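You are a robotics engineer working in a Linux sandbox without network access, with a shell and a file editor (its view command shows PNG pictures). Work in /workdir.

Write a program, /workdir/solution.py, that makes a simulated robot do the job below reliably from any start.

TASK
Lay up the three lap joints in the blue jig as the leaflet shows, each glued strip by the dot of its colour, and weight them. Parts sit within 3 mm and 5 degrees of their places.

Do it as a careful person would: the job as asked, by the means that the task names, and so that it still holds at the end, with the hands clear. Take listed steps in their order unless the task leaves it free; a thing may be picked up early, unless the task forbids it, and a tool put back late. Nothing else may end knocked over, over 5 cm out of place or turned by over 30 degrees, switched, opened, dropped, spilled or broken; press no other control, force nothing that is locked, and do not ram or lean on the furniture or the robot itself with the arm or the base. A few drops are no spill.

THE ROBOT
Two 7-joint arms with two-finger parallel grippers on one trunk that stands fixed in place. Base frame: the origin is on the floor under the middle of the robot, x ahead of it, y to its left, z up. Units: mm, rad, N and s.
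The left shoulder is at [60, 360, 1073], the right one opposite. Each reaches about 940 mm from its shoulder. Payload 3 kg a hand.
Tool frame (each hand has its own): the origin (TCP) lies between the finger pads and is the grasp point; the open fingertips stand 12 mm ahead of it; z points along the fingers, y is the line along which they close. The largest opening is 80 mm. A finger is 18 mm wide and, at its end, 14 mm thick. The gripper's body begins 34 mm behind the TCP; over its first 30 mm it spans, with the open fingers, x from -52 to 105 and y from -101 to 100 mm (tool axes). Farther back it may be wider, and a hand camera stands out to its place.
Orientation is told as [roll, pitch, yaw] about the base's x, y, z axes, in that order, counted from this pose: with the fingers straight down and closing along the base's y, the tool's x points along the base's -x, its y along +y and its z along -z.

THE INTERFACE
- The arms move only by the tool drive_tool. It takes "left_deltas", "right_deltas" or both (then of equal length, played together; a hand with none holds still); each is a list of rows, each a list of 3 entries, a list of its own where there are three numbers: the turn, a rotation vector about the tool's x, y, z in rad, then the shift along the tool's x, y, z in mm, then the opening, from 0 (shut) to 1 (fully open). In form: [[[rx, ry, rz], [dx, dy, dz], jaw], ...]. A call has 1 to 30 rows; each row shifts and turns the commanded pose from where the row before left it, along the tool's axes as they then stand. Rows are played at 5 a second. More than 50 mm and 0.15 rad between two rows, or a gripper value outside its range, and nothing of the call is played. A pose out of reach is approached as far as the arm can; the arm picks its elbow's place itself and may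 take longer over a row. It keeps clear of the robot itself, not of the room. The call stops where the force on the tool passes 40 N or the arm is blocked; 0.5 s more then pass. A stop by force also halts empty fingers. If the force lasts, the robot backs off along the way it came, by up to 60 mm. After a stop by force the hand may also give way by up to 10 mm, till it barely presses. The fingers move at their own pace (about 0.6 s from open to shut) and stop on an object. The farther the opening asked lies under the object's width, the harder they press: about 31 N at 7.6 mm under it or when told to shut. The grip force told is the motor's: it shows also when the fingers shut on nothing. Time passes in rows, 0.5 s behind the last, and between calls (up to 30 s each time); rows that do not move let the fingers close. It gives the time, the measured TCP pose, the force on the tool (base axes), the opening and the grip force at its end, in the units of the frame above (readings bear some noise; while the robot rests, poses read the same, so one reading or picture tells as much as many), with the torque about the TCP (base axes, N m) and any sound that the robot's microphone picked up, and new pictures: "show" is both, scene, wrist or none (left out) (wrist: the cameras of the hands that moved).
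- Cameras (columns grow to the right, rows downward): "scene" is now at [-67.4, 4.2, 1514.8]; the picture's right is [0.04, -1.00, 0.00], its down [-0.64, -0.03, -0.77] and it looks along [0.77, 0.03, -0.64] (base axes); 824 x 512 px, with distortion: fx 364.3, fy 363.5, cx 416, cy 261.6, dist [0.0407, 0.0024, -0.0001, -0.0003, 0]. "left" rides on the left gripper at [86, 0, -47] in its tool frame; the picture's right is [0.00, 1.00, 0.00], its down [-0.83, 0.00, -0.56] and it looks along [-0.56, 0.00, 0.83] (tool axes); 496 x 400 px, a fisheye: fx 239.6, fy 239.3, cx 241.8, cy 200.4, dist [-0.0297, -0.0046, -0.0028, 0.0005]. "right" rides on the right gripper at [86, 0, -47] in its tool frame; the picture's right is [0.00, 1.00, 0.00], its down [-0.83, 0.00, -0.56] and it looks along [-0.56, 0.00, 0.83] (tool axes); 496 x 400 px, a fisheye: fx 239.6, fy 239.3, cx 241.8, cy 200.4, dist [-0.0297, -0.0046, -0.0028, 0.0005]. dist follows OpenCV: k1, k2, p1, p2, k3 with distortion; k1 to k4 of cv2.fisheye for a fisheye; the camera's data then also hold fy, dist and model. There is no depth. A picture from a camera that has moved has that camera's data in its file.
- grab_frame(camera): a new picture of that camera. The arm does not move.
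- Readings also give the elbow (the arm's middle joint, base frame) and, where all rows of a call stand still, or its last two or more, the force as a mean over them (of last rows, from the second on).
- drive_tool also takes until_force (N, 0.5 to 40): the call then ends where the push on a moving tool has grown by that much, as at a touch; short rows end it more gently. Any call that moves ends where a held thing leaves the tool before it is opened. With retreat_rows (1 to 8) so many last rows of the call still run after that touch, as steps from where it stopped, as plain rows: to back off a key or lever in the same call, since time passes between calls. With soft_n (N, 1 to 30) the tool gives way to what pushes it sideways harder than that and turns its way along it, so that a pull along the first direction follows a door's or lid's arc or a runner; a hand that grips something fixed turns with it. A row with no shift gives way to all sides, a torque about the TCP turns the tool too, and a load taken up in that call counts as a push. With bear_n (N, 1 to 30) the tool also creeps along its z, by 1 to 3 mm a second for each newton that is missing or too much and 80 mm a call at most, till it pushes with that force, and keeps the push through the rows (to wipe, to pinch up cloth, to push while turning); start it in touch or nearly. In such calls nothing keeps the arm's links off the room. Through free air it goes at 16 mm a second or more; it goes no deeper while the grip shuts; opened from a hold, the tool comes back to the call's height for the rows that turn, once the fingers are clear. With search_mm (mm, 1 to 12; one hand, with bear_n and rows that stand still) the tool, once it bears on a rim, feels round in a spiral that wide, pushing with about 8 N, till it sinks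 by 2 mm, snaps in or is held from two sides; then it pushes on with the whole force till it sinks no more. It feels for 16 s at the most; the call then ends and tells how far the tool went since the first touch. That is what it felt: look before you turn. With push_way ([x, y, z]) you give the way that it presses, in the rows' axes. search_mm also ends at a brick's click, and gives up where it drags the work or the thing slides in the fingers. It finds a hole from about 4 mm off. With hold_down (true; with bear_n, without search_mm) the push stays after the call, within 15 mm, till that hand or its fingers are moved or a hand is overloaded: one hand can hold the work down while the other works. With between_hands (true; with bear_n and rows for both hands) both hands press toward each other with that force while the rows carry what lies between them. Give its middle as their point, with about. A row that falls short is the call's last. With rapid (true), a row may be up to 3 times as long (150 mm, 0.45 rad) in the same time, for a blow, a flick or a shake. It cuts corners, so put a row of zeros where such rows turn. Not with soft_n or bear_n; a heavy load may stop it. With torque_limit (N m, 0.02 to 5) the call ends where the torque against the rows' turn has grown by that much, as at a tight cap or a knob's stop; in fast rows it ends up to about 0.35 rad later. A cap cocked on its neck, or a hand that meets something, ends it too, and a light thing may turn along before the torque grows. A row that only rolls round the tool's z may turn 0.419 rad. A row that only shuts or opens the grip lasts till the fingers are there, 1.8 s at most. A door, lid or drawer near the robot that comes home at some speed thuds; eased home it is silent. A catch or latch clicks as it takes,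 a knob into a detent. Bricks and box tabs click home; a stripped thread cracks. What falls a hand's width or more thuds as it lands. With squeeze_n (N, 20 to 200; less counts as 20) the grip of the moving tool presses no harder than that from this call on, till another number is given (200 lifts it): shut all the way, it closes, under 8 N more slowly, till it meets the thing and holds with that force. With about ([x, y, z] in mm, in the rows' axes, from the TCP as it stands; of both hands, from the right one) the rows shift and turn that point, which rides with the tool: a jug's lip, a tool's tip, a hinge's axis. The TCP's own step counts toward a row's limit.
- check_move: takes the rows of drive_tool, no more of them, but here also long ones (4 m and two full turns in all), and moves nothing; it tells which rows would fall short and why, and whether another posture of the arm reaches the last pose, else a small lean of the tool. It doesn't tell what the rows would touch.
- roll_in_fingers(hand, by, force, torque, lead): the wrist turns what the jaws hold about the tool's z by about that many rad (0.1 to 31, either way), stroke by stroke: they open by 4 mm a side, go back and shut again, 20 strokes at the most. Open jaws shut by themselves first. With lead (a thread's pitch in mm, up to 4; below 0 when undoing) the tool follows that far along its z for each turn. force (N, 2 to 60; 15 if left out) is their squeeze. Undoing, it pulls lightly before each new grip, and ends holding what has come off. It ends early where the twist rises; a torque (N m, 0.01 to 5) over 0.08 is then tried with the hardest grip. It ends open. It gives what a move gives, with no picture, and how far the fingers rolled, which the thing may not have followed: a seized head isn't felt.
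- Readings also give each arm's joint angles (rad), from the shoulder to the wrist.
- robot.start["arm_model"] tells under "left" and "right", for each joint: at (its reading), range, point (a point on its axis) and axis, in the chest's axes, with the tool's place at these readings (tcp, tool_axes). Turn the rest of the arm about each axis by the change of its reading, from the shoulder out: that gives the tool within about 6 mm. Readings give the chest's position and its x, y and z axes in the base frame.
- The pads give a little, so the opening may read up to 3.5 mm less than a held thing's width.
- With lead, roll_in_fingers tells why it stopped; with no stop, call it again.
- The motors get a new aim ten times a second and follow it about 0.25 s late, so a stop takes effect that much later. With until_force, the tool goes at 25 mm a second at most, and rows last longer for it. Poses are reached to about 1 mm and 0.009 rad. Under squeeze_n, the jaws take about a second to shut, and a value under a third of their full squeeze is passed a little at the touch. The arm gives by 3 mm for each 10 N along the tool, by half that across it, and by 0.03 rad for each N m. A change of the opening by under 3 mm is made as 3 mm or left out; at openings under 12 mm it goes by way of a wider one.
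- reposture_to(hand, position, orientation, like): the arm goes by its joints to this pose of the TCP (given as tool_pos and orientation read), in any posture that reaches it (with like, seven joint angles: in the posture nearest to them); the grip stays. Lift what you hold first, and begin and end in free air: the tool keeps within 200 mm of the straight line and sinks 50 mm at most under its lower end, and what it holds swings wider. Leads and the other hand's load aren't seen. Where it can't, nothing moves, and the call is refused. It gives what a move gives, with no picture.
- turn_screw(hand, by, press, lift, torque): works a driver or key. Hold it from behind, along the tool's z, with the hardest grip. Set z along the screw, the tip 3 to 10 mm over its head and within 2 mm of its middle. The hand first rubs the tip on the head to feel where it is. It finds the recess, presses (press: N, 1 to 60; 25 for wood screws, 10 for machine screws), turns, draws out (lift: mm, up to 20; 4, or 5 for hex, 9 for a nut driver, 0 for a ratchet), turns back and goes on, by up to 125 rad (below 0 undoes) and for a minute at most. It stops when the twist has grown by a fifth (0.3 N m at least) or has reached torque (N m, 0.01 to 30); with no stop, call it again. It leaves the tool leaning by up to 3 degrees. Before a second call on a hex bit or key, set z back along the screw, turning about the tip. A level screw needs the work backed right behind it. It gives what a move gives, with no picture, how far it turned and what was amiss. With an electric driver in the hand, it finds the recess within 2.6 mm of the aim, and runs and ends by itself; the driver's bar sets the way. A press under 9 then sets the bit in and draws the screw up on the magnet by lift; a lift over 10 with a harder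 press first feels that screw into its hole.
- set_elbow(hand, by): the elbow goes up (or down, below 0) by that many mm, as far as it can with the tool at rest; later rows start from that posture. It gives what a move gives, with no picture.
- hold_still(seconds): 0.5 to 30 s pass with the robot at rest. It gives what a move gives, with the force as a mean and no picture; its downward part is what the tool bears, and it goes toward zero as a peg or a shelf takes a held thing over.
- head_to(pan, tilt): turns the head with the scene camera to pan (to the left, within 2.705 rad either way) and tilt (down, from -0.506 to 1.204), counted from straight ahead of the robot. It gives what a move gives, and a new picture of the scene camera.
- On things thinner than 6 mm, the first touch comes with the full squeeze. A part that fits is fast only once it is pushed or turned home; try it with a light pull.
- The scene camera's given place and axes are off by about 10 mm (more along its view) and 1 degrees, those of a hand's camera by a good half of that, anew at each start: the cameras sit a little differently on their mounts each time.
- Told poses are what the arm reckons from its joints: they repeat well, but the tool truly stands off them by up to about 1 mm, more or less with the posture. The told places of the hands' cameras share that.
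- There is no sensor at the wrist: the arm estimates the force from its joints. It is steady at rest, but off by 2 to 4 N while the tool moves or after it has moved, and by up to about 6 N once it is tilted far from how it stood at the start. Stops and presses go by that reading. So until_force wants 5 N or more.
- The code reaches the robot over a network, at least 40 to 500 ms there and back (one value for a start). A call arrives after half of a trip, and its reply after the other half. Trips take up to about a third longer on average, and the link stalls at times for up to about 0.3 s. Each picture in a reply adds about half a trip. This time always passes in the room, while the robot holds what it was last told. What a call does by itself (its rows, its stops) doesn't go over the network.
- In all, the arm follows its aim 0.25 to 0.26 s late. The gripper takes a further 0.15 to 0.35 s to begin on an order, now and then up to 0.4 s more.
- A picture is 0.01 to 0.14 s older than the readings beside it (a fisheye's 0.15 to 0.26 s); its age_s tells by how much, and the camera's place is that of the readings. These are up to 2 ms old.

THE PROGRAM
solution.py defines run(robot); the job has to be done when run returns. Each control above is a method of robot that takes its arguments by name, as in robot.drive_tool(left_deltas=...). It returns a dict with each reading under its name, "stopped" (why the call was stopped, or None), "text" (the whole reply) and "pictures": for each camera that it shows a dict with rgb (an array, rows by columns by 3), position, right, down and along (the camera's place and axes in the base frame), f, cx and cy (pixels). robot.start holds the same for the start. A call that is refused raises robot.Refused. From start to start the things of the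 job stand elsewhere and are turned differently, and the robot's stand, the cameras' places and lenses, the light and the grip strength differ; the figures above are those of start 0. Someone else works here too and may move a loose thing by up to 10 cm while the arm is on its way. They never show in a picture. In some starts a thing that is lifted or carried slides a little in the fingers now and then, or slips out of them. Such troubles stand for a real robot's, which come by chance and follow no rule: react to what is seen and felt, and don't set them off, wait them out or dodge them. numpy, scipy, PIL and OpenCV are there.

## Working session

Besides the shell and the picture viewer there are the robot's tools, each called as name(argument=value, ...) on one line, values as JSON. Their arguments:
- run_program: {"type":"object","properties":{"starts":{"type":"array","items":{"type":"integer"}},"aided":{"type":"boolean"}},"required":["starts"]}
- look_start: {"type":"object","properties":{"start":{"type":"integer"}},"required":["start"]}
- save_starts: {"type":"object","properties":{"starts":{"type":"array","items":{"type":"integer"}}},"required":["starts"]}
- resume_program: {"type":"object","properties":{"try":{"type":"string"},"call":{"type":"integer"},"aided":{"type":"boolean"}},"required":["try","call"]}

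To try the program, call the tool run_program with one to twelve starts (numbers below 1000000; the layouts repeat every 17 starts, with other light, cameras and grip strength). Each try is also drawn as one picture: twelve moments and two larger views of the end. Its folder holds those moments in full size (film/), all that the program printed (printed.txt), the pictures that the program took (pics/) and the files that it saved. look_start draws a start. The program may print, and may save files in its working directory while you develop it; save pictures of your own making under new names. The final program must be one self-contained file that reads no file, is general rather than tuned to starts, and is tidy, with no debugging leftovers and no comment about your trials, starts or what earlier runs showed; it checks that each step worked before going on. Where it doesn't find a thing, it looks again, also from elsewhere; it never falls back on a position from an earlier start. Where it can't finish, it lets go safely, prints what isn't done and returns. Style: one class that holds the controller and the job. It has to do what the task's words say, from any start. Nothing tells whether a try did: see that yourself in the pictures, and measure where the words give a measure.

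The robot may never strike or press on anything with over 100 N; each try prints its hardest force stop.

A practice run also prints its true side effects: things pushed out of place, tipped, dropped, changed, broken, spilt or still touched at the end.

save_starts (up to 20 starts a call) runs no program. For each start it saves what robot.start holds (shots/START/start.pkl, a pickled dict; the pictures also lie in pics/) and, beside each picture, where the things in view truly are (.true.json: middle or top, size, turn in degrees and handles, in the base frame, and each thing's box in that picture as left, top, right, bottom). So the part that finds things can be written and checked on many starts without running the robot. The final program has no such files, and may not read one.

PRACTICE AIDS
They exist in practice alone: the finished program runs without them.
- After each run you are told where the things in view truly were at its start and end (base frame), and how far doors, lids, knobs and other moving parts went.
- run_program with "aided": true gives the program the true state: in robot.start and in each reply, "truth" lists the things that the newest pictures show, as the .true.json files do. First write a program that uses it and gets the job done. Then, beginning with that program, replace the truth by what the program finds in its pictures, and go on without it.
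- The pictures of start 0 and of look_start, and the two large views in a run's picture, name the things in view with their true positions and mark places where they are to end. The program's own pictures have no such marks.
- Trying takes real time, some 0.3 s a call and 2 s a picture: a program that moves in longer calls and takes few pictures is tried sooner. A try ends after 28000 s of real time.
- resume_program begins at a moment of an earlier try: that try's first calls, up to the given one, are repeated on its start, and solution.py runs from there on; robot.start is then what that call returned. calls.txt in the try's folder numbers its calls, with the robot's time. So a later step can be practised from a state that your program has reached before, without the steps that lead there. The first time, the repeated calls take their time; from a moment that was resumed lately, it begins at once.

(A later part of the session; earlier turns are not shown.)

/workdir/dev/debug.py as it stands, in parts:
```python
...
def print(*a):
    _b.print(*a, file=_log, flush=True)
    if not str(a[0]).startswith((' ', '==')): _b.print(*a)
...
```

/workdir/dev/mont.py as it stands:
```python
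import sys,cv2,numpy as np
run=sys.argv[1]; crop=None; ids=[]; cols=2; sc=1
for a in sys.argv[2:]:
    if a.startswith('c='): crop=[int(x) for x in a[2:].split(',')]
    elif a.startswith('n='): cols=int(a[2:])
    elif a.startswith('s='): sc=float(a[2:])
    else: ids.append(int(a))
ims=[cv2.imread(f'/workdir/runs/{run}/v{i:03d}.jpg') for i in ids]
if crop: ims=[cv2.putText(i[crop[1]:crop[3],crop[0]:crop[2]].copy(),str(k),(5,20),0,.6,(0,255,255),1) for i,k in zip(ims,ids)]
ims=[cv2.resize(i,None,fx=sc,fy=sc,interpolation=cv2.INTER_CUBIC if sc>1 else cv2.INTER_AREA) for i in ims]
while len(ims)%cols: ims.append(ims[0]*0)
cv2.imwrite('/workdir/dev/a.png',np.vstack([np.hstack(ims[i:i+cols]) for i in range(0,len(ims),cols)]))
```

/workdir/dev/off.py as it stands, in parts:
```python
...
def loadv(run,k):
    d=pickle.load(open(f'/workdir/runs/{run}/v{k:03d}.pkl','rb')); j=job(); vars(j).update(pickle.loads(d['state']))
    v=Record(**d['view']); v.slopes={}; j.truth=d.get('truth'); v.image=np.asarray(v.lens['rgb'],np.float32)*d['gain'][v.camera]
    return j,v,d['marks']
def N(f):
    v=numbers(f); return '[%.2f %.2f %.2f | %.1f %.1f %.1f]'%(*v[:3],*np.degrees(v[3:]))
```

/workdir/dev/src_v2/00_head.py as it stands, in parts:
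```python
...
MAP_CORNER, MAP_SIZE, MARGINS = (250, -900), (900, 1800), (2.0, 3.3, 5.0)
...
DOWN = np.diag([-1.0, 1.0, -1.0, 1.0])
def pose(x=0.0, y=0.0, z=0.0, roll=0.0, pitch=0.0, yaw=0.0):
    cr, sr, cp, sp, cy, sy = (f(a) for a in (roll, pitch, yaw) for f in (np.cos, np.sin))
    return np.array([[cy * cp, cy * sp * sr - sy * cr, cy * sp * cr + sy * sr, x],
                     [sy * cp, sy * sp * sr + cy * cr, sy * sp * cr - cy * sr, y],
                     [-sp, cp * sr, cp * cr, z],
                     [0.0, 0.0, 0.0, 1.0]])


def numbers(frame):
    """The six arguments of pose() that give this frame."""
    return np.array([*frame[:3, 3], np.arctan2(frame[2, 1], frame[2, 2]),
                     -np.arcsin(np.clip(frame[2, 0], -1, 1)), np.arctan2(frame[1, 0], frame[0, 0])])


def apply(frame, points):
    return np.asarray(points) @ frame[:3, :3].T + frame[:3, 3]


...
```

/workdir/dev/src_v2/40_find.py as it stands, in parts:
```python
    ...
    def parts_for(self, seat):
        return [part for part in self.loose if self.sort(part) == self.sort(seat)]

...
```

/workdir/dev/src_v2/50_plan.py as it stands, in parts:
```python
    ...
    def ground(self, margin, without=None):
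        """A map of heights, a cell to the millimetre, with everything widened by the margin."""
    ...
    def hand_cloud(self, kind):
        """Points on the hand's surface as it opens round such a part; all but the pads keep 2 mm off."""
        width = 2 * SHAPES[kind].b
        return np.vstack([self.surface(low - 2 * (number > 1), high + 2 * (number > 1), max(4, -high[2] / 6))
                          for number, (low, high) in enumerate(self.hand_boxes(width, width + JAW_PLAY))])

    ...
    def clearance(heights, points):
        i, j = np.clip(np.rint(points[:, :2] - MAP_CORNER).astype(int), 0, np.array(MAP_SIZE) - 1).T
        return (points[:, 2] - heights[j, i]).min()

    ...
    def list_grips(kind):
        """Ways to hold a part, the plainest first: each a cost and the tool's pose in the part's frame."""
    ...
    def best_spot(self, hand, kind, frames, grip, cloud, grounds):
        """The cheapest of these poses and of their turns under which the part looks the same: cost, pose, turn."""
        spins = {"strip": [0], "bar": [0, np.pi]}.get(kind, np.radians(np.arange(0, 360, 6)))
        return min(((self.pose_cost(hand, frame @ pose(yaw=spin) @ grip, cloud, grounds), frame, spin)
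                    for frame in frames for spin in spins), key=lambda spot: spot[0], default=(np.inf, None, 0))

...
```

```bash
cd /workdir && awk '/== LAY disc of the silver/{f=1} /== LAY plain green/{f=0} f' runs/014_start13/log.txt | cut -c1-200
```

```text
== LAY disc of the silver joint
   !!no plan direct 3.1s
   !!no plan direct 3.1s
  TAKE right cost 8.8 grip [-1.88 0.00 11.08 | 0.0 -10.0 0.0] spins 18 174 part [795.07 -290.40 848.70 | 0.0 -0.0 -0.0]
   t277.7 r [792.80 -290.20 929.50 | 0.2 -9.9 17.8] miss [-0.5  0.8 -0.1  4.   1.5 -3. ] F [0.1, 1.7, -0.8] w 32.7 sp 103  
    v48 fit disc [794.96 -289.54 848.41 | 0.0 0.0 -0.0] d [-0.12 -0.14 -0.29 | 0.0 0.0 0.0] sup 1.00 [1. 1.]
   t281.1 r [792.40 -290.30 881.20 | 0.1 -9.8 18.0] miss [-0.9 -0.3 -0.4  2.   3.5  0. ] F [0.4, 1.3, 1.4] w 32.7 sp 105  
    v49 fit disc [794.89 -289.58 848.61 | -0.0 0.0 -0.0] d [-0.06 -0.04 -0.09 | -0.0 0.0 0.0] sup 1.00 [1. 1.]
   t283.0 r [793.70 -290.40 870.20 | 0.1 -9.8 18.0] miss [-0.6 -0.4 -0.4  2.   3.5  0. ] F [-0.3, 1.4, 1.0] w 32.7 sp 103  
   t284.8 r [792.70 -290.30 859.90 | 0.1 -9.9 18.0] miss [-0.6 -0.3 -0.7  2.   1.5  0. ] F [0.4, 2.9, 0.2] w 32.7 sp 104  
   t286.0 r [792.60 -290.50 859.90 | 0.1 -9.8 18.0] miss [-0.7 -0.5 -0.7  2.   3.5  0. ] F [1.3, 2.9, 0.8] w 22.4 sp 104  
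   t287.9 r [792.90 -289.80 899.80 | 0.1 -9.8 18.0] miss [-0.4  0.2 -0.8  2.   3.5  0. ] F [-1.3, 1.8, 2.2] w 22.4 sp 104  
  taken
   t290.7 r [709.20 -83.70 930.00 | -0.1 -10.0 83.4] miss [-0.1 -0.2  0.1 -2.   0.5 -7.3] F [1.6, 1.7, 2.4] w 22.4 sp 117  
      truth spacer disc [710.0, -80.0, 919.0] -22.0 4 [916.0, 921.0]
    v50 fit disc [709.38 -81.27 918.50 | -0.1 -0.2 83.9] d [-0.10 0.29 -0.41 | -0.0 -0.1 -0.0] sup 0.41 [0.4 0.4]
    v50 fit disc [709.38 -81.27 918.50 | -0.1 -0.2 83.9] d [-0.10 0.29 -0.41 | -0.0 -0.1 -0.0] sup 0.41 [0.4 0.4]
    v50 fit disc [710.93 -67.54 915.33 | -1.3 -8.4 83.9] d [-1.14 0.22 0.89 | -1.2 -3.7 0.0] sup 0.91 [0.8 1. ]
   !!slid v50 [13.70 0.22 -3.60 | -1.2 -8.3 0.0]
    v50 fit close jig [760.13 -0.06 854.11 | 0.1 0.0 -90.3] d [0.15 0.37 0.06 | 0.1 0.0 -0.1] sup 0.92 30
   t294.2 r [708.40 -94.70 891.50 | 1.3 -1.6 83.7] miss [ 0.1 -0.2 -0.4 -3.2 -1.8 -2.3] F [-0.6, 3.7, -0.1] w 22.4 sp 105  
      truth spacer disc [708.0, -93.0, 880.0] -21.0 9 [876.0, 884.0]
    v51 fit disc [709.34 -80.88 874.73 | -0.1 0.2 83.7] d [-0.05 0.10 -0.18 | -0.0 0.1 0.0] sup 0.82 [0.7 0.9]
    v51 fit disc [709.34 -80.88 874.73 | -0.1 0.2 83.7] d [-0.05 0.10 -0.18 | -0.0 0.1 0.0] sup 0.82 [0.7 0.9]
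    v51 fit disc [708.84 -90.96 880.03 | 1.0 2.2 83.8] d [-0.26 -0.40 -0.10 | 1.0 -0.1 -0.0] sup 0.69 [0.8 0.6]
    v51 fit close jig [760.15 0.03 854.24 | 0.0 0.1 -90.2] d [-0.10 0.02 0.14 | 0.0 0.1 0.1] sup 0.90 24
   t296.2 r [709.20 -94.40 888.30 | 1.2 -1.7 83.7] miss [-0.1  0.1  0.4 -5.2 -3.8 -2.3] F [-0.1, -0.1, 1.7] w 22.4 sp 105  
      truth spacer disc [709.0, -93.0, 876.0] -21.0 9 [872.0, 880.0]
    v52 fit disc [710.22 -80.86 870.60 | -0.1 0.2 83.7] d [-0.10 -0.10 -0.31 | -0.1 0.1 0.0] sup 0.81 [0.7 0.9]
    v52 fit disc [710.18 -80.86 870.55 | -0.1 0.4 83.7] d [-0.06 -0.15 -0.18 | -0.1 0.1 0.0] sup 0.81 [0.7 0.9]
    v52 fit disc [709.02 -92.63 876.35 | -2.7 1.0 83.7] d [-0.77 -0.07 -0.24 | -2.7 1.0 -0.0] sup 0.68 [1.  0.4]
    v52 fit close jig [760.05 -0.06 854.13 | 0.0 0.1 -90.2] d [0.09 -0.10 -0.11 | 0.0 0.1 0.0] sup 0.90 24
      misfit 0.52 [0.33 -0.40 13.96 | -0.1 0.2 -0.1]
   t300.7 r [709.40 -94.40 874.70 | 1.1 -1.8 83.7] miss [0. 0. 0. 0. 0. 0.] F [0.9, 1.6, 3.1] w 22.4 sp 105 NOT THERE stopped in row 11 (right hand): the force on the tool changed by as much as was as
      truth spacer disc [709.0, -92.0, 864.0] -21.0 17 [858.0, 869.0]
    v53 fit disc [710.16 -80.55 857.18 | 0.4 -0.1 83.6] d [-0.25 0.06 -0.66 | 0.0 -0.1 0.0] sup 0.57 [0.2 0.9]
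    v53 fit disc [710.21 -80.59 857.08 | 0.3 0.0 83.6] d [-0.19 0.10 -0.45 | 0.0 -0.1 -0.0] sup 0.61 [0.2 1. ]
    v53 fit disc [709.11 -89.39 863.20 | -0.4 -19.2 83.0] d [0.29 0.27 -0.06 | -0.9 3.7 0.0] sup 0.95 [1.  0.9]
   !!slid v53 [-9.16 0.16 5.36 | -0.8 -19.2 -0.5]
   t303.7 r [709.60 -93.70 872.30 | 1.6 -1.7 83.6] miss [0. 0. 0. 0. 0. 0.] F [0.7, 1.1, 1.2] w 22.4 sp 103 NOT THERE stopped in row 6 (right hand): the force on the tool changed by as much as was ask
      truth spacer disc [709.0, -92.0, 862.0] -20.0 32 [853.0, 870.0]
    v54 fit disc [709.42 -88.84 860.88 | -0.4 -19.3 83.0] d [-0.01 -0.11 0.08 | -0.0 -0.1 -0.0] sup 0.70 [0.5 0.9]
    v54 fit disc [709.42 -88.84 860.88 | -0.4 -19.3 83.0] d [-0.01 -0.11 0.08 | -0.0 -0.1 -0.0] sup 0.70 [0.5 0.9]
    v54 fit disc [709.16 -90.22 861.10 | -0.3 -41.3 82.1] d [0.06 0.01 -0.44 | -0.4 0.8 -0.0] sup 0.89 [1.  0.8]
   !!slid v54 [-1.26 -0.03 0.76 | -0.2 -22.1 -0.9]
   t306.6 r [708.80 -94.00 870.10 | 1.6 -1.7 83.6] miss [0. 0. 0. 0. 0. 0.] F [-0.7, -0.6, 0.6] w 22.4 sp 104 NOT THERE stopped in row 6 (right hand): the force on the tool changed by as much as was a
      truth spacer disc [709.0, -92.0, 859.0] -19.0 37 [849.0, 869.0]
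    v55 fit disc [708.59 -90.52 859.06 | -0.3 -41.3 82.1] d [0.12 -0.13 0.11 | 0.0 0.0 -0.0] sup 0.98 [1. 1.]
    v55 fit disc [708.59 -90.52 859.06 | -0.3 -41.3 82.1] d [0.12 -0.13 0.11 | 0.0 0.0 -0.0] sup 0.98 [1. 1.]
   t309.0 r [709.00 -94.00 870.10 | 1.6 -1.7 83.6] miss [0. 0. 0. 0. 0. 0.] F [-1.1, -1.0, 0.0] w 22.4 sp 104 NOT THERE stopped in row 4 (right hand): the force on the tool changed by as much as was a
      truth spacer disc [709.0, -93.0, 859.0] -19.0 37 [849.0, 869.0]
    v56 fit disc [708.72 -90.72 858.89 | -0.3 -41.3 82.1] d [0.08 -0.15 0.05 | 0.0 0.0 -0.0] sup 1.00 [1. 1.]
    v56 fit disc [708.74 -90.74 858.93 | -0.3 -41.3 82.1] d [-0.02 -0.05 -0.02 | 0.0 0.0 -0.0] sup 1.00 [1. 1.]
      sunk False 2.9 2.9
   t311.4 r [709.10 -93.70 883.00 | 1.6 -1.7 83.6] miss [0.1 0.3 0.3 0.  0.  0. ] F [0.8, 1.3, -0.5] w 22.4 sp 103  
      truth spacer disc [709.0, -92.0, 872.0] -19.0 37 [862.0, 882.0]
    v57 fit disc [708.78 -90.34 871.43 | -0.3 -41.3 82.1] d [-0.12 -0.13 0.01 | -0.0 0.0 -0.0] sup 1.00 [1. 1.]
    v57 fit disc [708.83 -90.35 871.46 | -0.3 -41.2 82.1] d [-0.18 -0.02 -0.02 | -0.0 0.0 -0.0] sup 1.00 [1. 1.]
    v57 fit close jig [760.15 0.05 854.07 | 0.1 0.2 -90.1] d [-0.11 0.10 -0.07 | 0.1 0.2 0.0] sup 0.91 19
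      misfit 6.19 [-7.83 0.17 14.86 | -0.3 -41.3 -1.8]
   t315.0 r [710.60 -77.30 881.40 | 3.0 39.3 86.2] miss [-0.4  0.7 -0.3 -1.2  0.4  2.4] F [0.4, 1.6, -0.7] w 22.4 sp 12  
      truth spacer disc [710.0, -83.0, 873.0] -20.0 4 [870.0, 875.0]
    v58 fit disc [709.32 -81.81 871.09 | -0.2 -0.3 84.2] d [0.42 -0.10 0.37 | -0.0 -0.1 0.0] sup 1.00 [1. 1.]
    v58 fit disc [709.34 -81.85 871.13 | -0.2 -0.3 84.2] d [0.51 0.01 0.40 | 0.0 -0.1 0.0] sup 1.00 [1. 1.]
    v58 fit close jig [759.70 0.50 854.22 | 0.0 0.0 -90.1] d [-0.45 -0.46 0.16 | 0.0 0.0 0.1] sup 0.96 14
      misfit 0.43 [0.36 0.23 14.37 | -0.2 -0.3 0.2]
   t319.6 r [711.30 -76.00 865.30 | 3.0 39.2 86.2] miss [ 0.3  2.   0.5 -1.2 -1.6  2.4] F [-1.1, 4.6, 1.5] w 22.4 sp 11  
      truth spacer disc [710.0, -82.0, 856.0] -20.0 3 [854.0, 859.0]
    v59 fit disc [709.76 -80.58 854.86 | -0.2 -0.4 84.2] d [0.21 0.15 0.25 | 0.0 -0.0 0.0] sup 0.87 [1.  0.8]
    v59 fit disc [709.80 -80.54 855.00 | -0.2 -0.4 84.2] d [-0.16 0.21 0.01 | 0.0 0.0 -0.0] sup 0.84 [1.  0.7]
      sunk True -1.9 -1.9
   t321.7 r [711.10 -77.60 864.30 | 3.0 39.3 86.2] miss [ 0.1  0.4 -0.5 -1.2  0.4  2.4] F [0.7, 1.3, 1.6] w 33.4 sp 12  
   t323.5 r [711.30 -77.70 905.00 | 2.9 39.3 86.2] miss [ 0.3  0.3  0.2 -3.2  0.4  1.4] F [1.3, 4.2, -0.2] w 33.4 sp 12  
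    v60 fit close jig [759.94 0.35 854.21 | 0.0 0.1 -90.1] d [0.15 0.24 -0.02 | 0.0 0.1 -0.1] sup 0.92 17
    v60 fit disc [709.87 -81.20 856.51 | 0.0 0.0 83.9] d [-0.40 -0.16 -0.20 | 0.0 0.0 0.0] sup 1.00 [1. 1.]
      lies 0.5
```

```bash
cd /workdir && python dev/mont.py 014_start13 50 51 c=300,350,700,750 n=2 s=1.5; python dev/brief.py 011_start2 013 -v | grep -E "##|disc" | cut -c1-90
```

```text
## 011_start2  cal0.16 SCAN cal0.18 SCAN
   disc green: r c4.3 o0 r0 p-0 y0 | 0.1 0.3
   disc orange: r c4.6 o0 r0 p-0 y0 | 0.4 0.2
   disc silver: r c6.9 o-1 r0 p-10 y0 | 0.1 stop 0.2
## 013_start34  cal0.23 SCAN cal0.15 SCAN
   disc green: r c3.2 o0 r0 p-0 y0 | 0.2 stop sunk 0.4 0.4 lies 0.7
   disc orange: r c4.6 o0 r0 p-0 y0 | 0.3 stop stop sunk NOT 10.4 10.4 1.9 0.7 stop stop s
   disc silver: r c6.8 o-1 r0 p-10 y0 | 0.4 sunk 0.8 0.8 lies 1.2
## 013_start35  cal0.22 SCAN cal0.15 SCAN
   disc green: r c3.2 o0 r0 p-0 y0 | 0.0 sunk -0.3 -0.3 lies 0.7
   disc orange: r c4.6 o0 r0 p-0 y0 | 1.2 0.4 sunk -0.9 -0.9 lies 0.3
   disc silver: r c6.9 o-1 r0 p-10 y0 | 0.3 stop sunk 0.1 0.1 lies 0.4
## 013_start40  cal0.11 SCAN cal0.16 SCAN
   disc green: r c5.6 o0 r0 p-0 y0 | 0.2 stop sunk -0.3 -0.3 lies 0.5
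   disc orange: r c3.4 o-1 r0 p-5 y0 | 0.5 sunk -0.0 -0.0 lies 0.3
   disc silver: r c6.8 o-1 r0 p-10 y0 | 0.6 sunk 0.6 0.6 lies 0.1
## 013_start42  cal0.16 SCAN cal0.19 SCAN
   disc green: r c3.2 o0 r0 p-0 y0 | <v40 disc 0.60> 0.5 sunk -0.1 -0.1 lies 0.4
   disc orange: r c4.5 o0 r0 p-0 y0 | 0.4 <v48 disc 0.62> sunk -0.3 -0.3 lies 0.2
   disc silver: r c4.8 o-1 r0 p-10 y0 | 0.3 sunk 0.6 0.6 lies 0.3
## 013_start43  cal0.25 SCAN cal0.17 SCAN
   disc green: r c5.1 o0 r0 p-0 y0 | 0.7 sunk 0.1 0.1 lies 0.8
   disc orange: r c4.6 o0 r0 p-0 y0 | 0.1 sunk -0.3 -0.3 lies 0.3
   disc silver: r c6.8 o-1 r0 p-10 y0 | 0.5 sunk 0.4 0.4 lies 0.6
## 013_start45  cal0.17 SCAN cal0.15 SCAN
   disc green: r c5.1 o0 r0 p-0 y0 | 0.1 sunk 0.1 0.1 lies 0.4
   disc orange: r c4.6 o0 r0 p-0 y0 | 0.9 0.2 sunk 0.2 0.2 lies 0.7
   disc silver: r c6.8 o-1 r0 p-10 y0 | 0.3 stop sunk 0.8 0.8 lies 1.3
## 013_start47  cal0.17 SCAN cal0.17 SCAN
   disc green: r c8.6 o-1 r0 p-10 y0 | STOP( stopped in row 6 (right hand): the held thing
   disc orange: r c2.6 o0 r0 p-0 y0 | 0.6 sunk -0.7 -0.7 lies 0.4
   disc silver: r c4.9 o-1 r0 p-10 y0 | 0.2 stop sunk 1.4 1.4 lies 1.1
## 013_start48  cal0.15 SCAN cal0.13 SCAN
   disc green: r c3.2 o0 r0 p-0 y0 | 1.0 0.2 sunk 0.1 0.1 lies 0.3
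   disc orange: r c4.6 o0 r0 p-0 y0 | 0.2 sunk -0.4 -0.4 lies 0.2
   disc silver: r c6.8 o-1 r0 p-10 y0 | 0.6 stop sunk 0.8 0.8 lies 0.5
## 013_start49  cal0.17 SCAN cal0.14 SCAN
   disc green: r c5.2 o0 r0 p-0 y0 | 0.7 sunk 0.7 0.7 lies 0.7
   disc orange: r c5.8 o-1 r0 p-5 y0 | 0.5 stop sunk 0.8 0.8 lies 0.6
   disc silver: r c6.7 o-1 r0 p-10 y0 | 0.5 stop sunk 1.0 1.0 lies 0.4
## 013_start50  cal0.15 SCAN cal0.15 SCAN
   disc green: r c8.2 o-1 r0 p-5 y0 | 0.2 sunk 0.1 0.1 lies 0.1
   disc orange: r c2.6 o0 r0 p-0 y0 | 1.0 0.6 sunk 0.0 0.0 lies 0.6
   disc silver: r c6.8 o-1 r0 p-10 y0 | 0.3 stop sunk 0.8 0.8 lies 0.7
```

View /workdir/dev/a.png

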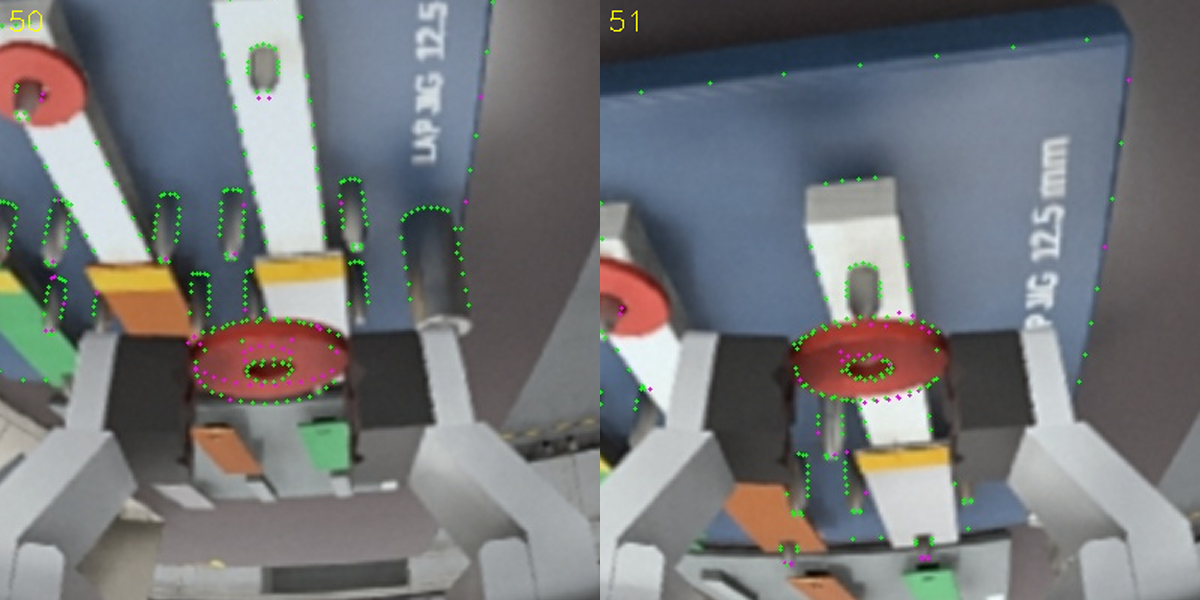

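```bash
cd /workdir && cat > dev/t16.py <<'EOF'
from off import *
j,v,m=loadv('014_start2',41)
seat=[s for s in j.seats if not s.filled and s.kind=='disc'][1]
j.seats[3].filled=True
for part in j.parts_for(seat):
    print('part',N(part.pose))
    grounds=[j.ground(mg,part) for mg in MARGINS]; cloud=j.hand_cloud('disc')
    for cost,grip in j.list_grips('disc')[:400]:
        n=numbers(grip@DOWN)
        if abs(n[3])>1e-6: continue
        if cost>9: break
        tc,_,sp=j.best_spot('right','disc',[part.pose],grip,cloud,grounds)
        pc,_,sp2=j.best_spot('right','disc',[j.jig@seat.place],grip,cloud,grounds)
        best=max((j.clearance(grounds[0],apply(part.pose@pose(yaw=s)@grip,cloud)),s) for s in np.radians(np.arange(0,360,6)))
        pts=apply(part.pose@pose(yaw=best[1])@grip,cloud)
        i,k=np.clip(np.rint(pts[:,:2]-MAP_CORNER).astype(int),0,np.array(MAP_SIZE)-1).T
        w=(pts[:,2]-grounds[0][k,i]).argmin()
        print('  %.1f'%cost,N(grip@DOWN),'take %.1f put %.1f'%(tc,pc),'best room %.1f at %d'%(best[0],np.degrees(best[1])),cloud[w],grounds[0][k,i][w])
EOF
python dev/t16.py; grep -n "hand_boxes" -A12 dev/src_v1/20_body.py | head -20; grep -n "def hand_cloud" -A8 dev/src_v1/*.py; grep -n "def list_grips" -A26 dev/src_v1/*.py
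```

```text
part [699.85 -373.12 848.27 | 0.0 -0.0 0.0]
  0.0 [0.00 0.00 4.00 | 0.0 -0.0 0.0] take inf put 4.3 best room -5.5 at 330 [-9. 12. 12.] 845.7676
  1.2 [-0.70 0.00 4.74 | 0.0 -5.0 0.0] take inf put 4.3 best room -4.6 at 6 [-1.8 12.  12. ] 845.7676
  1.2 [0.70 0.00 4.74 | 0.0 5.0 0.0] take inf put 4.3 best room -4.2 at 210 [  5.4 -12.   12. ] 845.7676
  2.0 [0.00 0.00 6.20 | 0.0 -0.0 0.0] take inf put 4.3 best room -3.3 at 330 [-9. 12. 12.] 845.7676
  2.5 [-1.39 0.00 5.38 | 0.0 -10.0 0.0] take inf put 4.3 best room -3.0 at 29 [-5.4 12.  12. ] 845.7676
  2.5 [1.39 0.00 5.38 | 0.0 10.0 0.0] take inf put 4.3 best room -3.0 at 210 [  5.4 -12.   12. ] 845.7676
  3.2 [-0.79 0.00 6.94 | 0.0 -5.0 0.0] take inf put 4.3 best room -2.4 at 6 [-1.8 12.  12. ] 845.7676
  3.2 [0.79 0.00 6.94 | 0.0 5.0 0.0] take inf put 4.3 best room -2.0 at 210 [  5.4 -12.   12. ] 845.7676
  3.8 [2.07 0.00 5.92 | 0.0 15.0 0.0] take inf put 4.3 best room 2.5 at 216 [-9. 12. 12.] 837.7676
  4.0 [0.00 0.00 8.20 | 0.0 -0.0 0.0] take inf put 4.3 best room -1.3 at 330 [-9. 12. 12.] 845.7676
  4.5 [-1.58 0.00 7.58 | 0.0 -10.0 0.0] take inf put 4.3 best room -0.8 at 29 [-5.4 12.  12. ] 845.7676
  4.5 [1.58 0.00 7.58 | 0.0 10.0 0.0] take inf put 4.3 best room -0.8 at 210 [  5.4 -12.   12. ] 845.7676
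  5.0 [2.74 0.00 6.35 | 0.0 20.0 0.0] take inf put 4.3 best room 2.5 at 216 [-9. 12. 12.] 837.7676
  5.2 [-2.07 0.00 5.92 | 0.0 -15.0 0.0] take 4.0 put 4.3 best room 2.5 at 36 [ 9. 12. 12.] 837.7676
  5.2 [-0.88 0.00 8.94 | 0.0 -5.0 0.0] take inf put 4.3 best room -0.4 at 6 [-1.8 12.  12. ] 845.7676
  5.2 [0.88 0.00 8.94 | 0.0 5.0 0.0] take inf put 4.3 best room -0.0 at 210 [  5.4 -12.   12. ] 845.7676
  5.8 [2.36 0.00 8.12 | 0.0 15.0 0.0] take inf put 4.3 best room 4.7 at 216 [-9. 12. 12.] 837.7676
  6.0 [0.00 0.00 9.70 | 0.0 -0.0 0.0] take 3.4 put 0.3 best room 0.2 at 330 [-9. 12. 12.] 845.7676
  6.2 [3.38 0.00 6.68 | 0.0 25.0 0.0] take inf put 4.3 best room 2.5 at 222 [-9. 12. 12.] 837.7676
  6.5 [-1.75 0.00 9.58 | 0.0 -10.0 0.0] take 4.0 put 4.3 best room 2.1 at 36 [-26.   -88.59 -46.  ] 905.584
  6.5 [1.75 0.00 9.58 | 0.0 10.0 0.0] take 10.7 put 4.3 best room 2.1 at 216 [ 26.    73.19 -46.  ] 905.584
  7.0 [3.11 0.00 8.55 | 0.0 20.0 0.0] take 11.4 put 2.3 best room 4.7 at 216 [-9. 12. 12.] 837.7676
  7.2 [-2.36 0.00 8.12 | 0.0 -15.0 0.0] take 4.0 put 4.3 best room 4.7 at 36 [ 9. 12. 12.] 837.7676
  7.2 [-0.95 0.00 10.44 | 0.0 -5.0 0.0] take 3.4 put 0.3 best room 1.1 at 12 [-1.8 12.  12. ] 845.7676
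  7.2 [0.95 0.00 10.44 | 0.0 5.0 0.0] take 3.4 put 0.3 best room 1.5 at 210 [  5.4 -12.   12. ] 845.7676
  7.5 [4.00 0.00 6.89 | 0.0 30.0 0.0] take inf put 4.3 best room 2.5 at 222 [-9. 12. 12.] 837.7676
  7.8 [2.61 0.00 10.12 | 0.0 15.0 0.0] take 8.0 put 2.3 best room 6.7 at 216 [-9. 12. 12.] 837.7676
  8.0 [-2.74 0.00 6.35 | 0.0 -20.0 0.0] take 4.0 put 4.3 best room 2.5 at 36 [ 9. 12. 12.] 837.7676
  8.2 [3.85 0.00 8.88 | 0.0 25.0 0.0] take 11.3 put 4.3 best room 4.7 at 222 [-9. 12. 12.] 837.7676
  8.5 [-1.88 0.00 11.08 | 0.0 -10.0 0.0] take 0.1 put 0.3 best room 3.6 at 36 [-26.   -80.89 -46.  ] 905.584
  8.5 [1.88 0.00 11.08 | 0.0 10.0 0.0] take 4.6 put 0.3 best room 3.6 at 216 [ 26.    73.19 -46.  ] 905.584
  8.8 [4.59 0.00 6.99 | 0.0 35.0 0.0] take 12.2 put 4.3 best room 1.9 at 222 [-54. -19. -40.] 855.14886
  9.0 [3.45 0.00 10.55 | 0.0 20.0 0.0] take 6.5 put 2.3 best room 6.7 at 216 [-9. 12. 12.] 837.7676
part [706.42 -427.99 848.27 | 0.0 -0.0 -0.1]
  0.0 [0.00 0.00 4.00 | 0.0 -0.0 0.0] take inf put 4.3 best room -10.3 at 210 [ 70.  17. -43.] 905.584
  1.2 [-0.70 0.00 4.74 | 0.0 -5.0 0.0] take inf put 4.3 best room -8.0 at 354 [-54.    12.67 -40.  ] 905.584
  1.2 [0.70 0.00 4.74 | 0.0 5.0 0.0] take inf put 4.3 best room -3.6 at 210 [ 70.   10.2 -43. ] 905.584
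  2.0 [0.00 0.00 6.20 | 0.0 -0.0 0.0] take inf put 4.3 best room -8.1 at 210 [ 70.  17. -43.] 905.584
  2.5 [-1.39 0.00 5.38 | 0.0 -10.0 0.0] take 2.1 put 4.3 best room 2.5 at 354 [ 9. 12. 12.] 837.7676
  2.5 [1.39 0.00 5.38 | 0.0 10.0 0.0] take 6.4 put 4.3 best room 2.5 at 210 [-9. 12. 12.] 837.7676
  3.2 [-0.79 0.00 6.94 | 0.0 -5.0 0.0] take inf put 4.3 best room -5.8 at 354 [-54.    12.67 -40.  ] 905.584
  3.2 [0.79 0.00 6.94 | 0.0 5.0 0.0] take inf put 4.3 best room -1.4 at 210 [ 70.   10.2 -43. ] 905.584
  3.8 [2.07 0.00 5.92 | 0.0 15.0 0.0] take 6.3 put 4.3 best room 2.5 at 216 [-9. 12. 12.] 837.7676
  4.0 [0.00 0.00 8.20 | 0.0 -0.0 0.0] take inf put 4.3 best room -6.1 at 210 [ 70.  17. -43.] 905.584
  4.5 [-1.58 0.00 7.58 | 0.0 -10.0 0.0] take 2.1 put 4.3 best room 4.7 at 354 [ 9. 12. 12.] 837.7676
  4.5 [1.58 0.00 7.58 | 0.0 10.0 0.0] take 6.4 put 4.3 best room 4.7 at 210 [-9. 12. 12.] 837.7676
  5.0 [2.74 0.00 6.35 | 0.0 20.0 0.0] take 6.0 put 4.3 best room 2.5 at 216 [-9. 12. 12.] 837.7676
  5.2 [-2.07 0.00 5.92 | 0.0 -15.0 0.0] take 2.0 put 4.3 best room 2.5 at 354 [ 9. 12. 12.] 837.7676
  5.2 [-0.88 0.00 8.94 | 0.0 -5.0 0.0] take inf put 4.3 best room -3.8 at 354 [-54.    12.67 -40.  ] 905.584
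  5.2 [0.88 0.00 8.94 | 0.0 5.0 0.0] take 9.4 put 4.3 best room 0.6 at 210 [ 70.   10.2 -43. ] 905.584
  5.8 [2.36 0.00 8.12 | 0.0 15.0 0.0] take 6.3 put 4.3 best room 4.7 at 216 [-9. 12. 12.] 837.7676
  6.0 [0.00 0.00 9.70 | 0.0 -0.0 0.0] take inf put 0.3 best room -4.6 at 210 [ 70.  17. -43.] 905.584
  6.2 [3.38 0.00 6.68 | 0.0 25.0 0.0] take 5.9 put 4.3 best room 2.5 at 222 [-9. 12. 12.] 837.7676
  6.5 [-1.75 0.00 9.58 | 0.0 -10.0 0.0] take 2.0 put 4.3 best room 6.7 at 354 [ 9. 12. 12.] 837.7676
  6.5 [1.75 0.00 9.58 | 0.0 10.0 0.0] take 6.4 put 4.3 best room 6.7 at 210 [-9. 12. 12.] 837.7676
  7.0 [3.11 0.00 8.55 | 0.0 20.0 0.0] take 6.0 put 2.3 best room 4.7 at 216 [-9. 12. 12.] 837.7676
  7.2 [-2.36 0.00 8.12 | 0.0 -15.0 0.0] take 2.0 put 4.3 best room 4.7 at 354 [ 9. 12. 12.] 837.7676
  7.2 [-0.95 0.00 10.44 | 0.0 -5.0 0.0] take inf put 0.3 best room -2.3 at 354 [-54.    12.67 -40.  ] 905.584
  7.2 [0.95 0.00 10.44 | 0.0 5.0 0.0] take 4.6 put 0.3 best room 2.1 at 210 [ 70.   10.2 -43. ] 905.584
  7.5 [4.00 0.00 6.89 | 0.0 30.0 0.0] take 5.5 put 4.3 best room 2.5 at 222 [-9. 12. 12.] 837.7676
  7.8 [2.61 0.00 10.12 | 0.0 15.0 0.0] take 6.1 put 2.3 best room 6.7 at 216 [-9. 12. 12.] 837.7676
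  8.0 [-2.74 0.00 6.35 | 0.0 -20.0 0.0] take 2.0 put 4.3 best room 2.5 at 354 [ 9. 12. 12.] 837.7676
  8.2 [3.85 0.00 8.88 | 0.0 25.0 0.0] take 5.9 put 4.3 best room 4.7 at 222 [-9. 12. 12.] 837.7676
  8.5 [-1.88 0.00 11.08 | 0.0 -10.0 0.0] take 0.0 put 0.3 best room 8.2 at 354 [ 9. 12. 12.] 837.7676
  8.5 [1.88 0.00 11.08 | 0.0 10.0 0.0] take 4.4 put 0.3 best room 8.2 at 210 [-9. 12. 12.] 837.7676
  8.8 [4.59 0.00 6.99 | 0.0 35.0 0.0] take 5.6 put 4.3 best room 1.9 at 228 [-54. -19. -40.] 855.14886
  9.0 [3.45 0.00 10.55 | 0.0 20.0 0.0] take 6.0 put 2.3 best room 6.7 at 216 [-9. 12. 12.] 837.7676
part [706.28 -367.45 834.42 | 0.0 0.0 0.0]
  0.0 [0.00 0.00 4.00 | 0.0 -0.0 0.0] take inf put 4.3 best room -21.8 at 324 [ -5.4 -19.4  12. ] 848.2676
  1.2 [-0.70 0.00 4.74 | 0.0 -5.0 0.0] take inf put 4.3 best room -21.8 at 324 [  9.  -19.4  12. ] 848.2676
  1.2 [0.70 0.00 4.74 | 0.0 5.0 0.0] take inf put 4.3 best room -21.8 at 204 [-9. 12. 12.] 848.2676
  2.0 [0.00 0.00 6.20 | 0.0 -0.0 0.0] take inf put 4.3 best room -19.6 at 324 [ -5.4 -19.4  12. ] 848.2676
  2.5 [-1.39 0.00 5.38 | 0.0 -10.0 0.0] take inf put 4.3 best room -21.2 at 192 [ 5.4 12.  12. ] 848.2676
  2.5 [1.39 0.00 5.38 | 0.0 10.0 0.0] take inf put 4.3 best room -21.8 at 204 [-9. 12. 12.] 848.2676
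  3.2 [-0.79 0.00 6.94 | 0.0 -5.0 0.0] take inf put 4.3 best room -19.6 at 324 [  9.  -19.4  12. ] 848.2676
  3.2 [0.79 0.00 6.94 | 0.0 5.0 0.0] take inf put 4.3 best room -19.6 at 204 [-9. 12. 12.] 848.2676
  3.8 [2.07 0.00 5.92 | 0.0 15.0 0.0] take inf put 4.3 best room -21.8 at 210 [-9. 12. 12.] 848.2676
  4.0 [0.00 0.00 8.20 | 0.0 -0.0 0.0] take inf put 4.3 best room -17.6 at 324 [ -5.4 -19.4  12. ] 848.2676
  4.5 [-1.58 0.00 7.58 | 0.0 -10.0 0.0] take inf put 4.3 best room -19.0 at 192 [ 5.4 12.  12. ] 848.2676
  4.5 [1.58 0.00 7.58 | 0.0 10.0 0.0] take inf put 4.3 best room -19.6 at 204 [-9. 12. 12.] 848.2676
  5.0 [2.74 0.00 6.35 | 0.0 20.0 0.0] take inf put 4.3 best room -21.8 at 210 [-9. 12. 12.] 848.2676
  5.2 [-2.07 0.00 5.92 | 0.0 -15.0 0.0] take inf put 4.3 best room -21.8 at 354 [  9.  -19.4  12. ] 848.2676
  5.2 [-0.88 0.00 8.94 | 0.0 -5.0 0.0] take inf put 4.3 best room -17.3 at 168 [ 5.4 12.  12. ] 848.2676
  5.2 [0.88 0.00 8.94 | 0.0 5.0 0.0] take inf put 4.3 best room -17.6 at 204 [-9. 12. 12.] 848.2676
  5.8 [2.36 0.00 8.12 | 0.0 15.0 0.0] take inf put 4.3 best room -19.6 at 210 [-9. 12. 12.] 848.2676
  6.0 [0.00 0.00 9.70 | 0.0 -0.0 0.0] take inf put 0.3 best room -16.1 at 324 [ -5.4 -19.4  12. ] 848.2676
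  6.2 [3.38 0.00 6.68 | 0.0 25.0 0.0] take inf put 4.3 best room -21.8 at 216 [-9. 12. 12.] 848.2676
  6.5 [-1.75 0.00 9.58 | 0.0 -10.0 0.0] take inf put 4.3 best room -16.4 at 192 [ 1.8 12.  12. ] 848.2676
  6.5 [1.75 0.00 9.58 | 0.0 10.0 0.0] take inf put 4.3 best room -17.6 at 204 [-9. 12. 12.] 848.2676
  7.0 [3.11 0.00 8.55 | 0.0 20.0 0.0] take inf put 2.3 best room -19.6 at 210 [-9. 12. 12.] 848.2676
  7.2 [-2.36 0.00 8.12 | 0.0 -15.0 0.0] take inf put 4.3 best room -19.6 at 354 [  9.  -19.4  12. ] 848.2676
  7.2 [-0.95 0.00 10.44 | 0.0 -5.0 0.0] take inf put 0.3 best room -15.8 at 168 [ 5.4 12.  12. ] 848.2676
  7.2 [0.95 0.00 10.44 | 0.0 5.0 0.0] take inf put 0.3 best room -16.1 at 204 [-9. 12. 12.] 848.2676
  7.5 [4.00 0.00 6.89 | 0.0 30.0 0.0] take inf put 4.3 best room -21.8 at 216 [-9. 12. 12.] 848.2676
  7.8 [2.61 0.00 10.12 | 0.0 15.0 0.0] take inf put 2.3 best room -17.6 at 210 [-9. 12. 12.] 848.2676
  8.0 [-2.74 0.00 6.35 | 0.0 -20.0 0.0] take inf put 4.3 best room -21.8 at 354 [  9.  -19.4  12. ] 848.2676
  8.2 [3.85 0.00 8.88 | 0.0 25.0 0.0] take inf put 4.3 best room -19.6 at 216 [-9. 12. 12.] 848.2676
  8.5 [-1.88 0.00 11.08 | 0.0 -10.0 0.0] take inf put 0.3 best room -14.9 at 192 [ 1.8 12.  12. ] 848.2676
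  8.5 [1.88 0.00 11.08 | 0.0 10.0 0.0] take inf put 0.3 best room -16.1 at 204 [-9. 12. 12.] 848.2676
  8.8 [4.59 0.00 6.99 | 0.0 35.0 0.0] take inf put 4.3 best room -21.8 at 222 [-9. 12. 12.] 848.2676
  9.0 [3.45 0.00 10.55 | 0.0 20.0 0.0] take inf put 2.3 best room -17.6 at 210 [-9. 12. 12.] 848.2676
12:    def hand_boxes(narrow, wide):
13-        """The hand as boxes in the tool frame, for openings in that range: pads, fingers, body and camera."""
14-        n, w = narrow / 2, wide / 2
15-        boxes = [((-9, n, -6), (9, w + 14, 12)), ((-9, -w - 14, -6), (9, -n, 12)),
16-                 ((-12, n + 5, -34), (12, w + 24, -6)), ((-12, -w - 24, -34), (12, -n - 5, -6)),
17-                 ((-20, -102, -95), (20, 102, -34)), ((-24, -102, -95), (24, 102, -48)),
18-                 ((-52, -17, -82), (-24, 17, -42)), ((72, -15, -85), (98, 15, -45)), ((24, -15, -95), (110, 15, -58))]
19-        return [(np.array(low, float), np.array(high, float)) for low, high in boxes]
20-
21-    @staticmethod
22-    def reach(hand, tool):
23-        """The reach that the arm has to spare at a pose, and the wrist's twist from the middle of its range."""
24-        x, y, z = (SHOULDER[hand] - tool[:3, 3]) @ tool[:3, :3]
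--
82:        points = [corners(*box) for box in self.hand_boxes(0, FULL_OPENING / 2)]
83-        if self.load:
84-            shape = SHAPES[self.load.kind]
85-            points.append(apply(self.load.held, corners((-shape.a, -shape.b, -shape.height), (shape.a, shape.b, 0))))
86-        hang = stance[2] - apply(pose(*stance) @ DOWN, np.vstack(points))[:, 2].min()
87-        tops = [self.bench + RACK_HEIGHT + HEAD_HEIGHT] + [part.pose[2, 3] for part in self.laid() + self.loose]
dev/src_v1/50_plan.py:36:    def hand_cloud(self, kind):
dev/src_v1/50_plan.py-37-        """Points on the hand's surface as it opens round such a part; all but the pads keep 2 mm off."""
dev/src_v1/50_plan.py-38-        width, cloud = 2 * SHAPES[kind].b, []
dev/src_v1/50_plan.py-39-        for number, (low, high) in enumerate(self.hand_boxes(width, width + JAW_PLAY)):
dev/src_v1/50_plan.py-40-            extra = 0 if number < 2 else 2
dev/src_v1/50_plan.py-41-            axes = [np.linspace(a - extra, b + extra, int((b - a) / 4) + 2) for a, b in zip(low, high)]
dev/src_v1/50_plan.py-42-            points = np.stack(np.meshgrid(*axes), -1).reshape(-1, 3)
dev/src_v1/50_plan.py-43-            cloud.append(points[((points <= low - extra) | (points >= high + extra)).any(1)])
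dev/src_v1/50_plan.py-44-        return np.vstack(cloud)
```

```bash
cd /workdir && cat dev/t5.py; grep TAKE runs/014_start1[23]/log.txt | grep -E "cost (2|1)[0-9]" | cut -c1-170; python dev/brief.py 007_start13 013_start47 -v 2>/dev/null | grep -E "##|strip" | cut -c1-90
```

```text
exec(open('/workdir/dev/off.py').read())
import os,re
RUN={}
for r in sorted(glob.glob('/workdir/runs/01[0-3]_start*')):
    if os.path.exists(r+'/v012.pkl'): RUN[int(r.split('start')[1])%17]=os.path.basename(r)
G={}
for s in (map(int,sys.argv[1:]) if sys.argv[1:] else range(17)):
    j=job(); T=layout(s); j.hand='left'; j.grips=G
    t=[t for t in T if t['name']=='bonding jig'][0]; j.jig=pose(*t['centre'][:2],854,yaw=np.radians(t['yaw']))
    if s in RUN:
        k=loadv(RUN[s],12)[0]; VV=[loadv(RUN[s],i)[1] for i in (1,2,3,4,7,8,9,10)]
        for v in VV: v.eye=v.told@k.mount[v.camera]
        j.leaflet=k.find_leaflet(VV)
    for t in T:
        n=t['name']; kind=n.split()[-1]
        if kind not in SHAPES: continue
        top={'strip':848,'disc':848.5,'bar':856,'weight':906}[kind]
        j.loose.append(Record(kind=kind,name=n,pose=pose(*t['centre'][:2],top,yaw=np.radians(t['yaw'])+np.pi*('glued' in n))))
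    j.note_fixtures()
    M=dict(zip(RAILS,('laminate','copper','aluminium')))
    order=sorted(RAILS,key=lambda y:-apply(j.jig,(0,y,0))[0])
    S=[('strip',f'glued {M[y]} strip',pose(-43.75,y,2,yaw=np.pi)) for y in order]+[('disc','spacer disc',pose(81.75,y,2.5)) for y in order]+[('strip',f'plain {M[y]} strip',pose(43.75,y,4.5)) for y in order]+[('bar','guide bar',pose(0,0,36,yaw=np.pi/2))]+[('weight','plunger weight',pose(0,y,70.5)) for y in order]
    print('== layout',s,N(j.leaflet[0][0]@pose(-50)) if j.leaflet else None); t0=time.time()
    for kind,name,place in S:
        P=[j.plan(p,j.jig@place) for p in j.loose if p.name==name]; P=[p for p in P if p]
        if not P:
            print('   NONE',name,place[1,3]); p=[p for p in j.loose if p.name==name][0]
        else:
            pl=min(P,key=lambda p:p.cost); p=pl.part; j.hand=pl.hand
            a=p.pose@pose(yaw=pl.take_spin)@pl.grip; b=j.jig@place@pose(yaw=pl.put_spin)@pl.grip; g=numbers(pl.grip@DOWN)
            if pl.cost>10 or sys.argv[1:]: print(f"   {name:22s} {place[1,3]:4.0f} {pl.hand:5s} cost {pl.cost:4.1f} off {g[0]:4.1f} z {g[2]:4.1f} roll {np.degrees(g[3]):3.0f} pitch {np.degrees(g[4]):3.0f} spare {j.reach(pl.hand,a)[0]:4.0f} {j.reach(pl.hand,b)[0]:4.0f} twist {j.reach(pl.hand,a)[1]:5.2f} {j.reach(pl.hand,b)[1]:5.2f}")
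        j.loose=[q for q in j.loose if q is not p]; j.seats.append(Record(kind=kind,filled=True,place=place))
    print('   time',round(time.time()-t0,1))
runs/014_start12/log.txt:  TAKE left cost 23.7 grip [6.00 -1.05 11.96 | -5.8 29.9 177.1] spins 0 0 part [725.29 214.07 848.06 | 0.0 -0.0 -88.0]
runs/014_start12/log.txt:  TAKE left cost 10.9 grip [-6.00 0.00 5.78 | 0.0 -10.0 0.0] spins 0 0 part [783.26 215.98 848.06 | 0.0 -0.0 -88.1]
runs/014_start12/log.txt:  TAKE left cost 11.8 grip [14.00 0.00 10.20 | 0.0 -0.0 0.0] spins 0 0 part [836.92 338.07 848.14 | 0.0 0.0 -88.0]
runs/014_start13/log.txt:  TAKE left cost 10.6 grip [18.00 0.95 7.76 | 7.0 5.0 -179.4] spins 0 0 part [828.58 231.66 848.89 | 0.0 0.0 92.4]
runs/014_start13/log.txt:  TAKE right cost 10.7 grip [-1.88 0.00 11.08 | 0.0 -10.0 0.0] spins 24 174 part [789.82 -345.25 848.70 | 0.0 -0.0 0.0]
runs/014_start13/log.txt:  TAKE left cost 23.7 grip [6.00 -1.05 11.96 | -5.8 29.9 177.1] spins 0 0 part [713.29 228.28 848.20 | 0.0 -0.0 -88.2]
runs/014_start13/log.txt:  TAKE left cost 10.9 grip [-6.00 0.00 5.78 | 0.0 -10.0 0.0] spins 0 0 part [771.19 229.93 848.20 | 0.0 -0.0 -88.2]
runs/014_start13/log.txt:  TAKE left cost 12.1 grip [10.00 0.00 10.20 | 0.0 -0.0 0.0] spins 0 0 part [825.38 351.90 848.20 | 0.0 -0.0 -88.2]
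```

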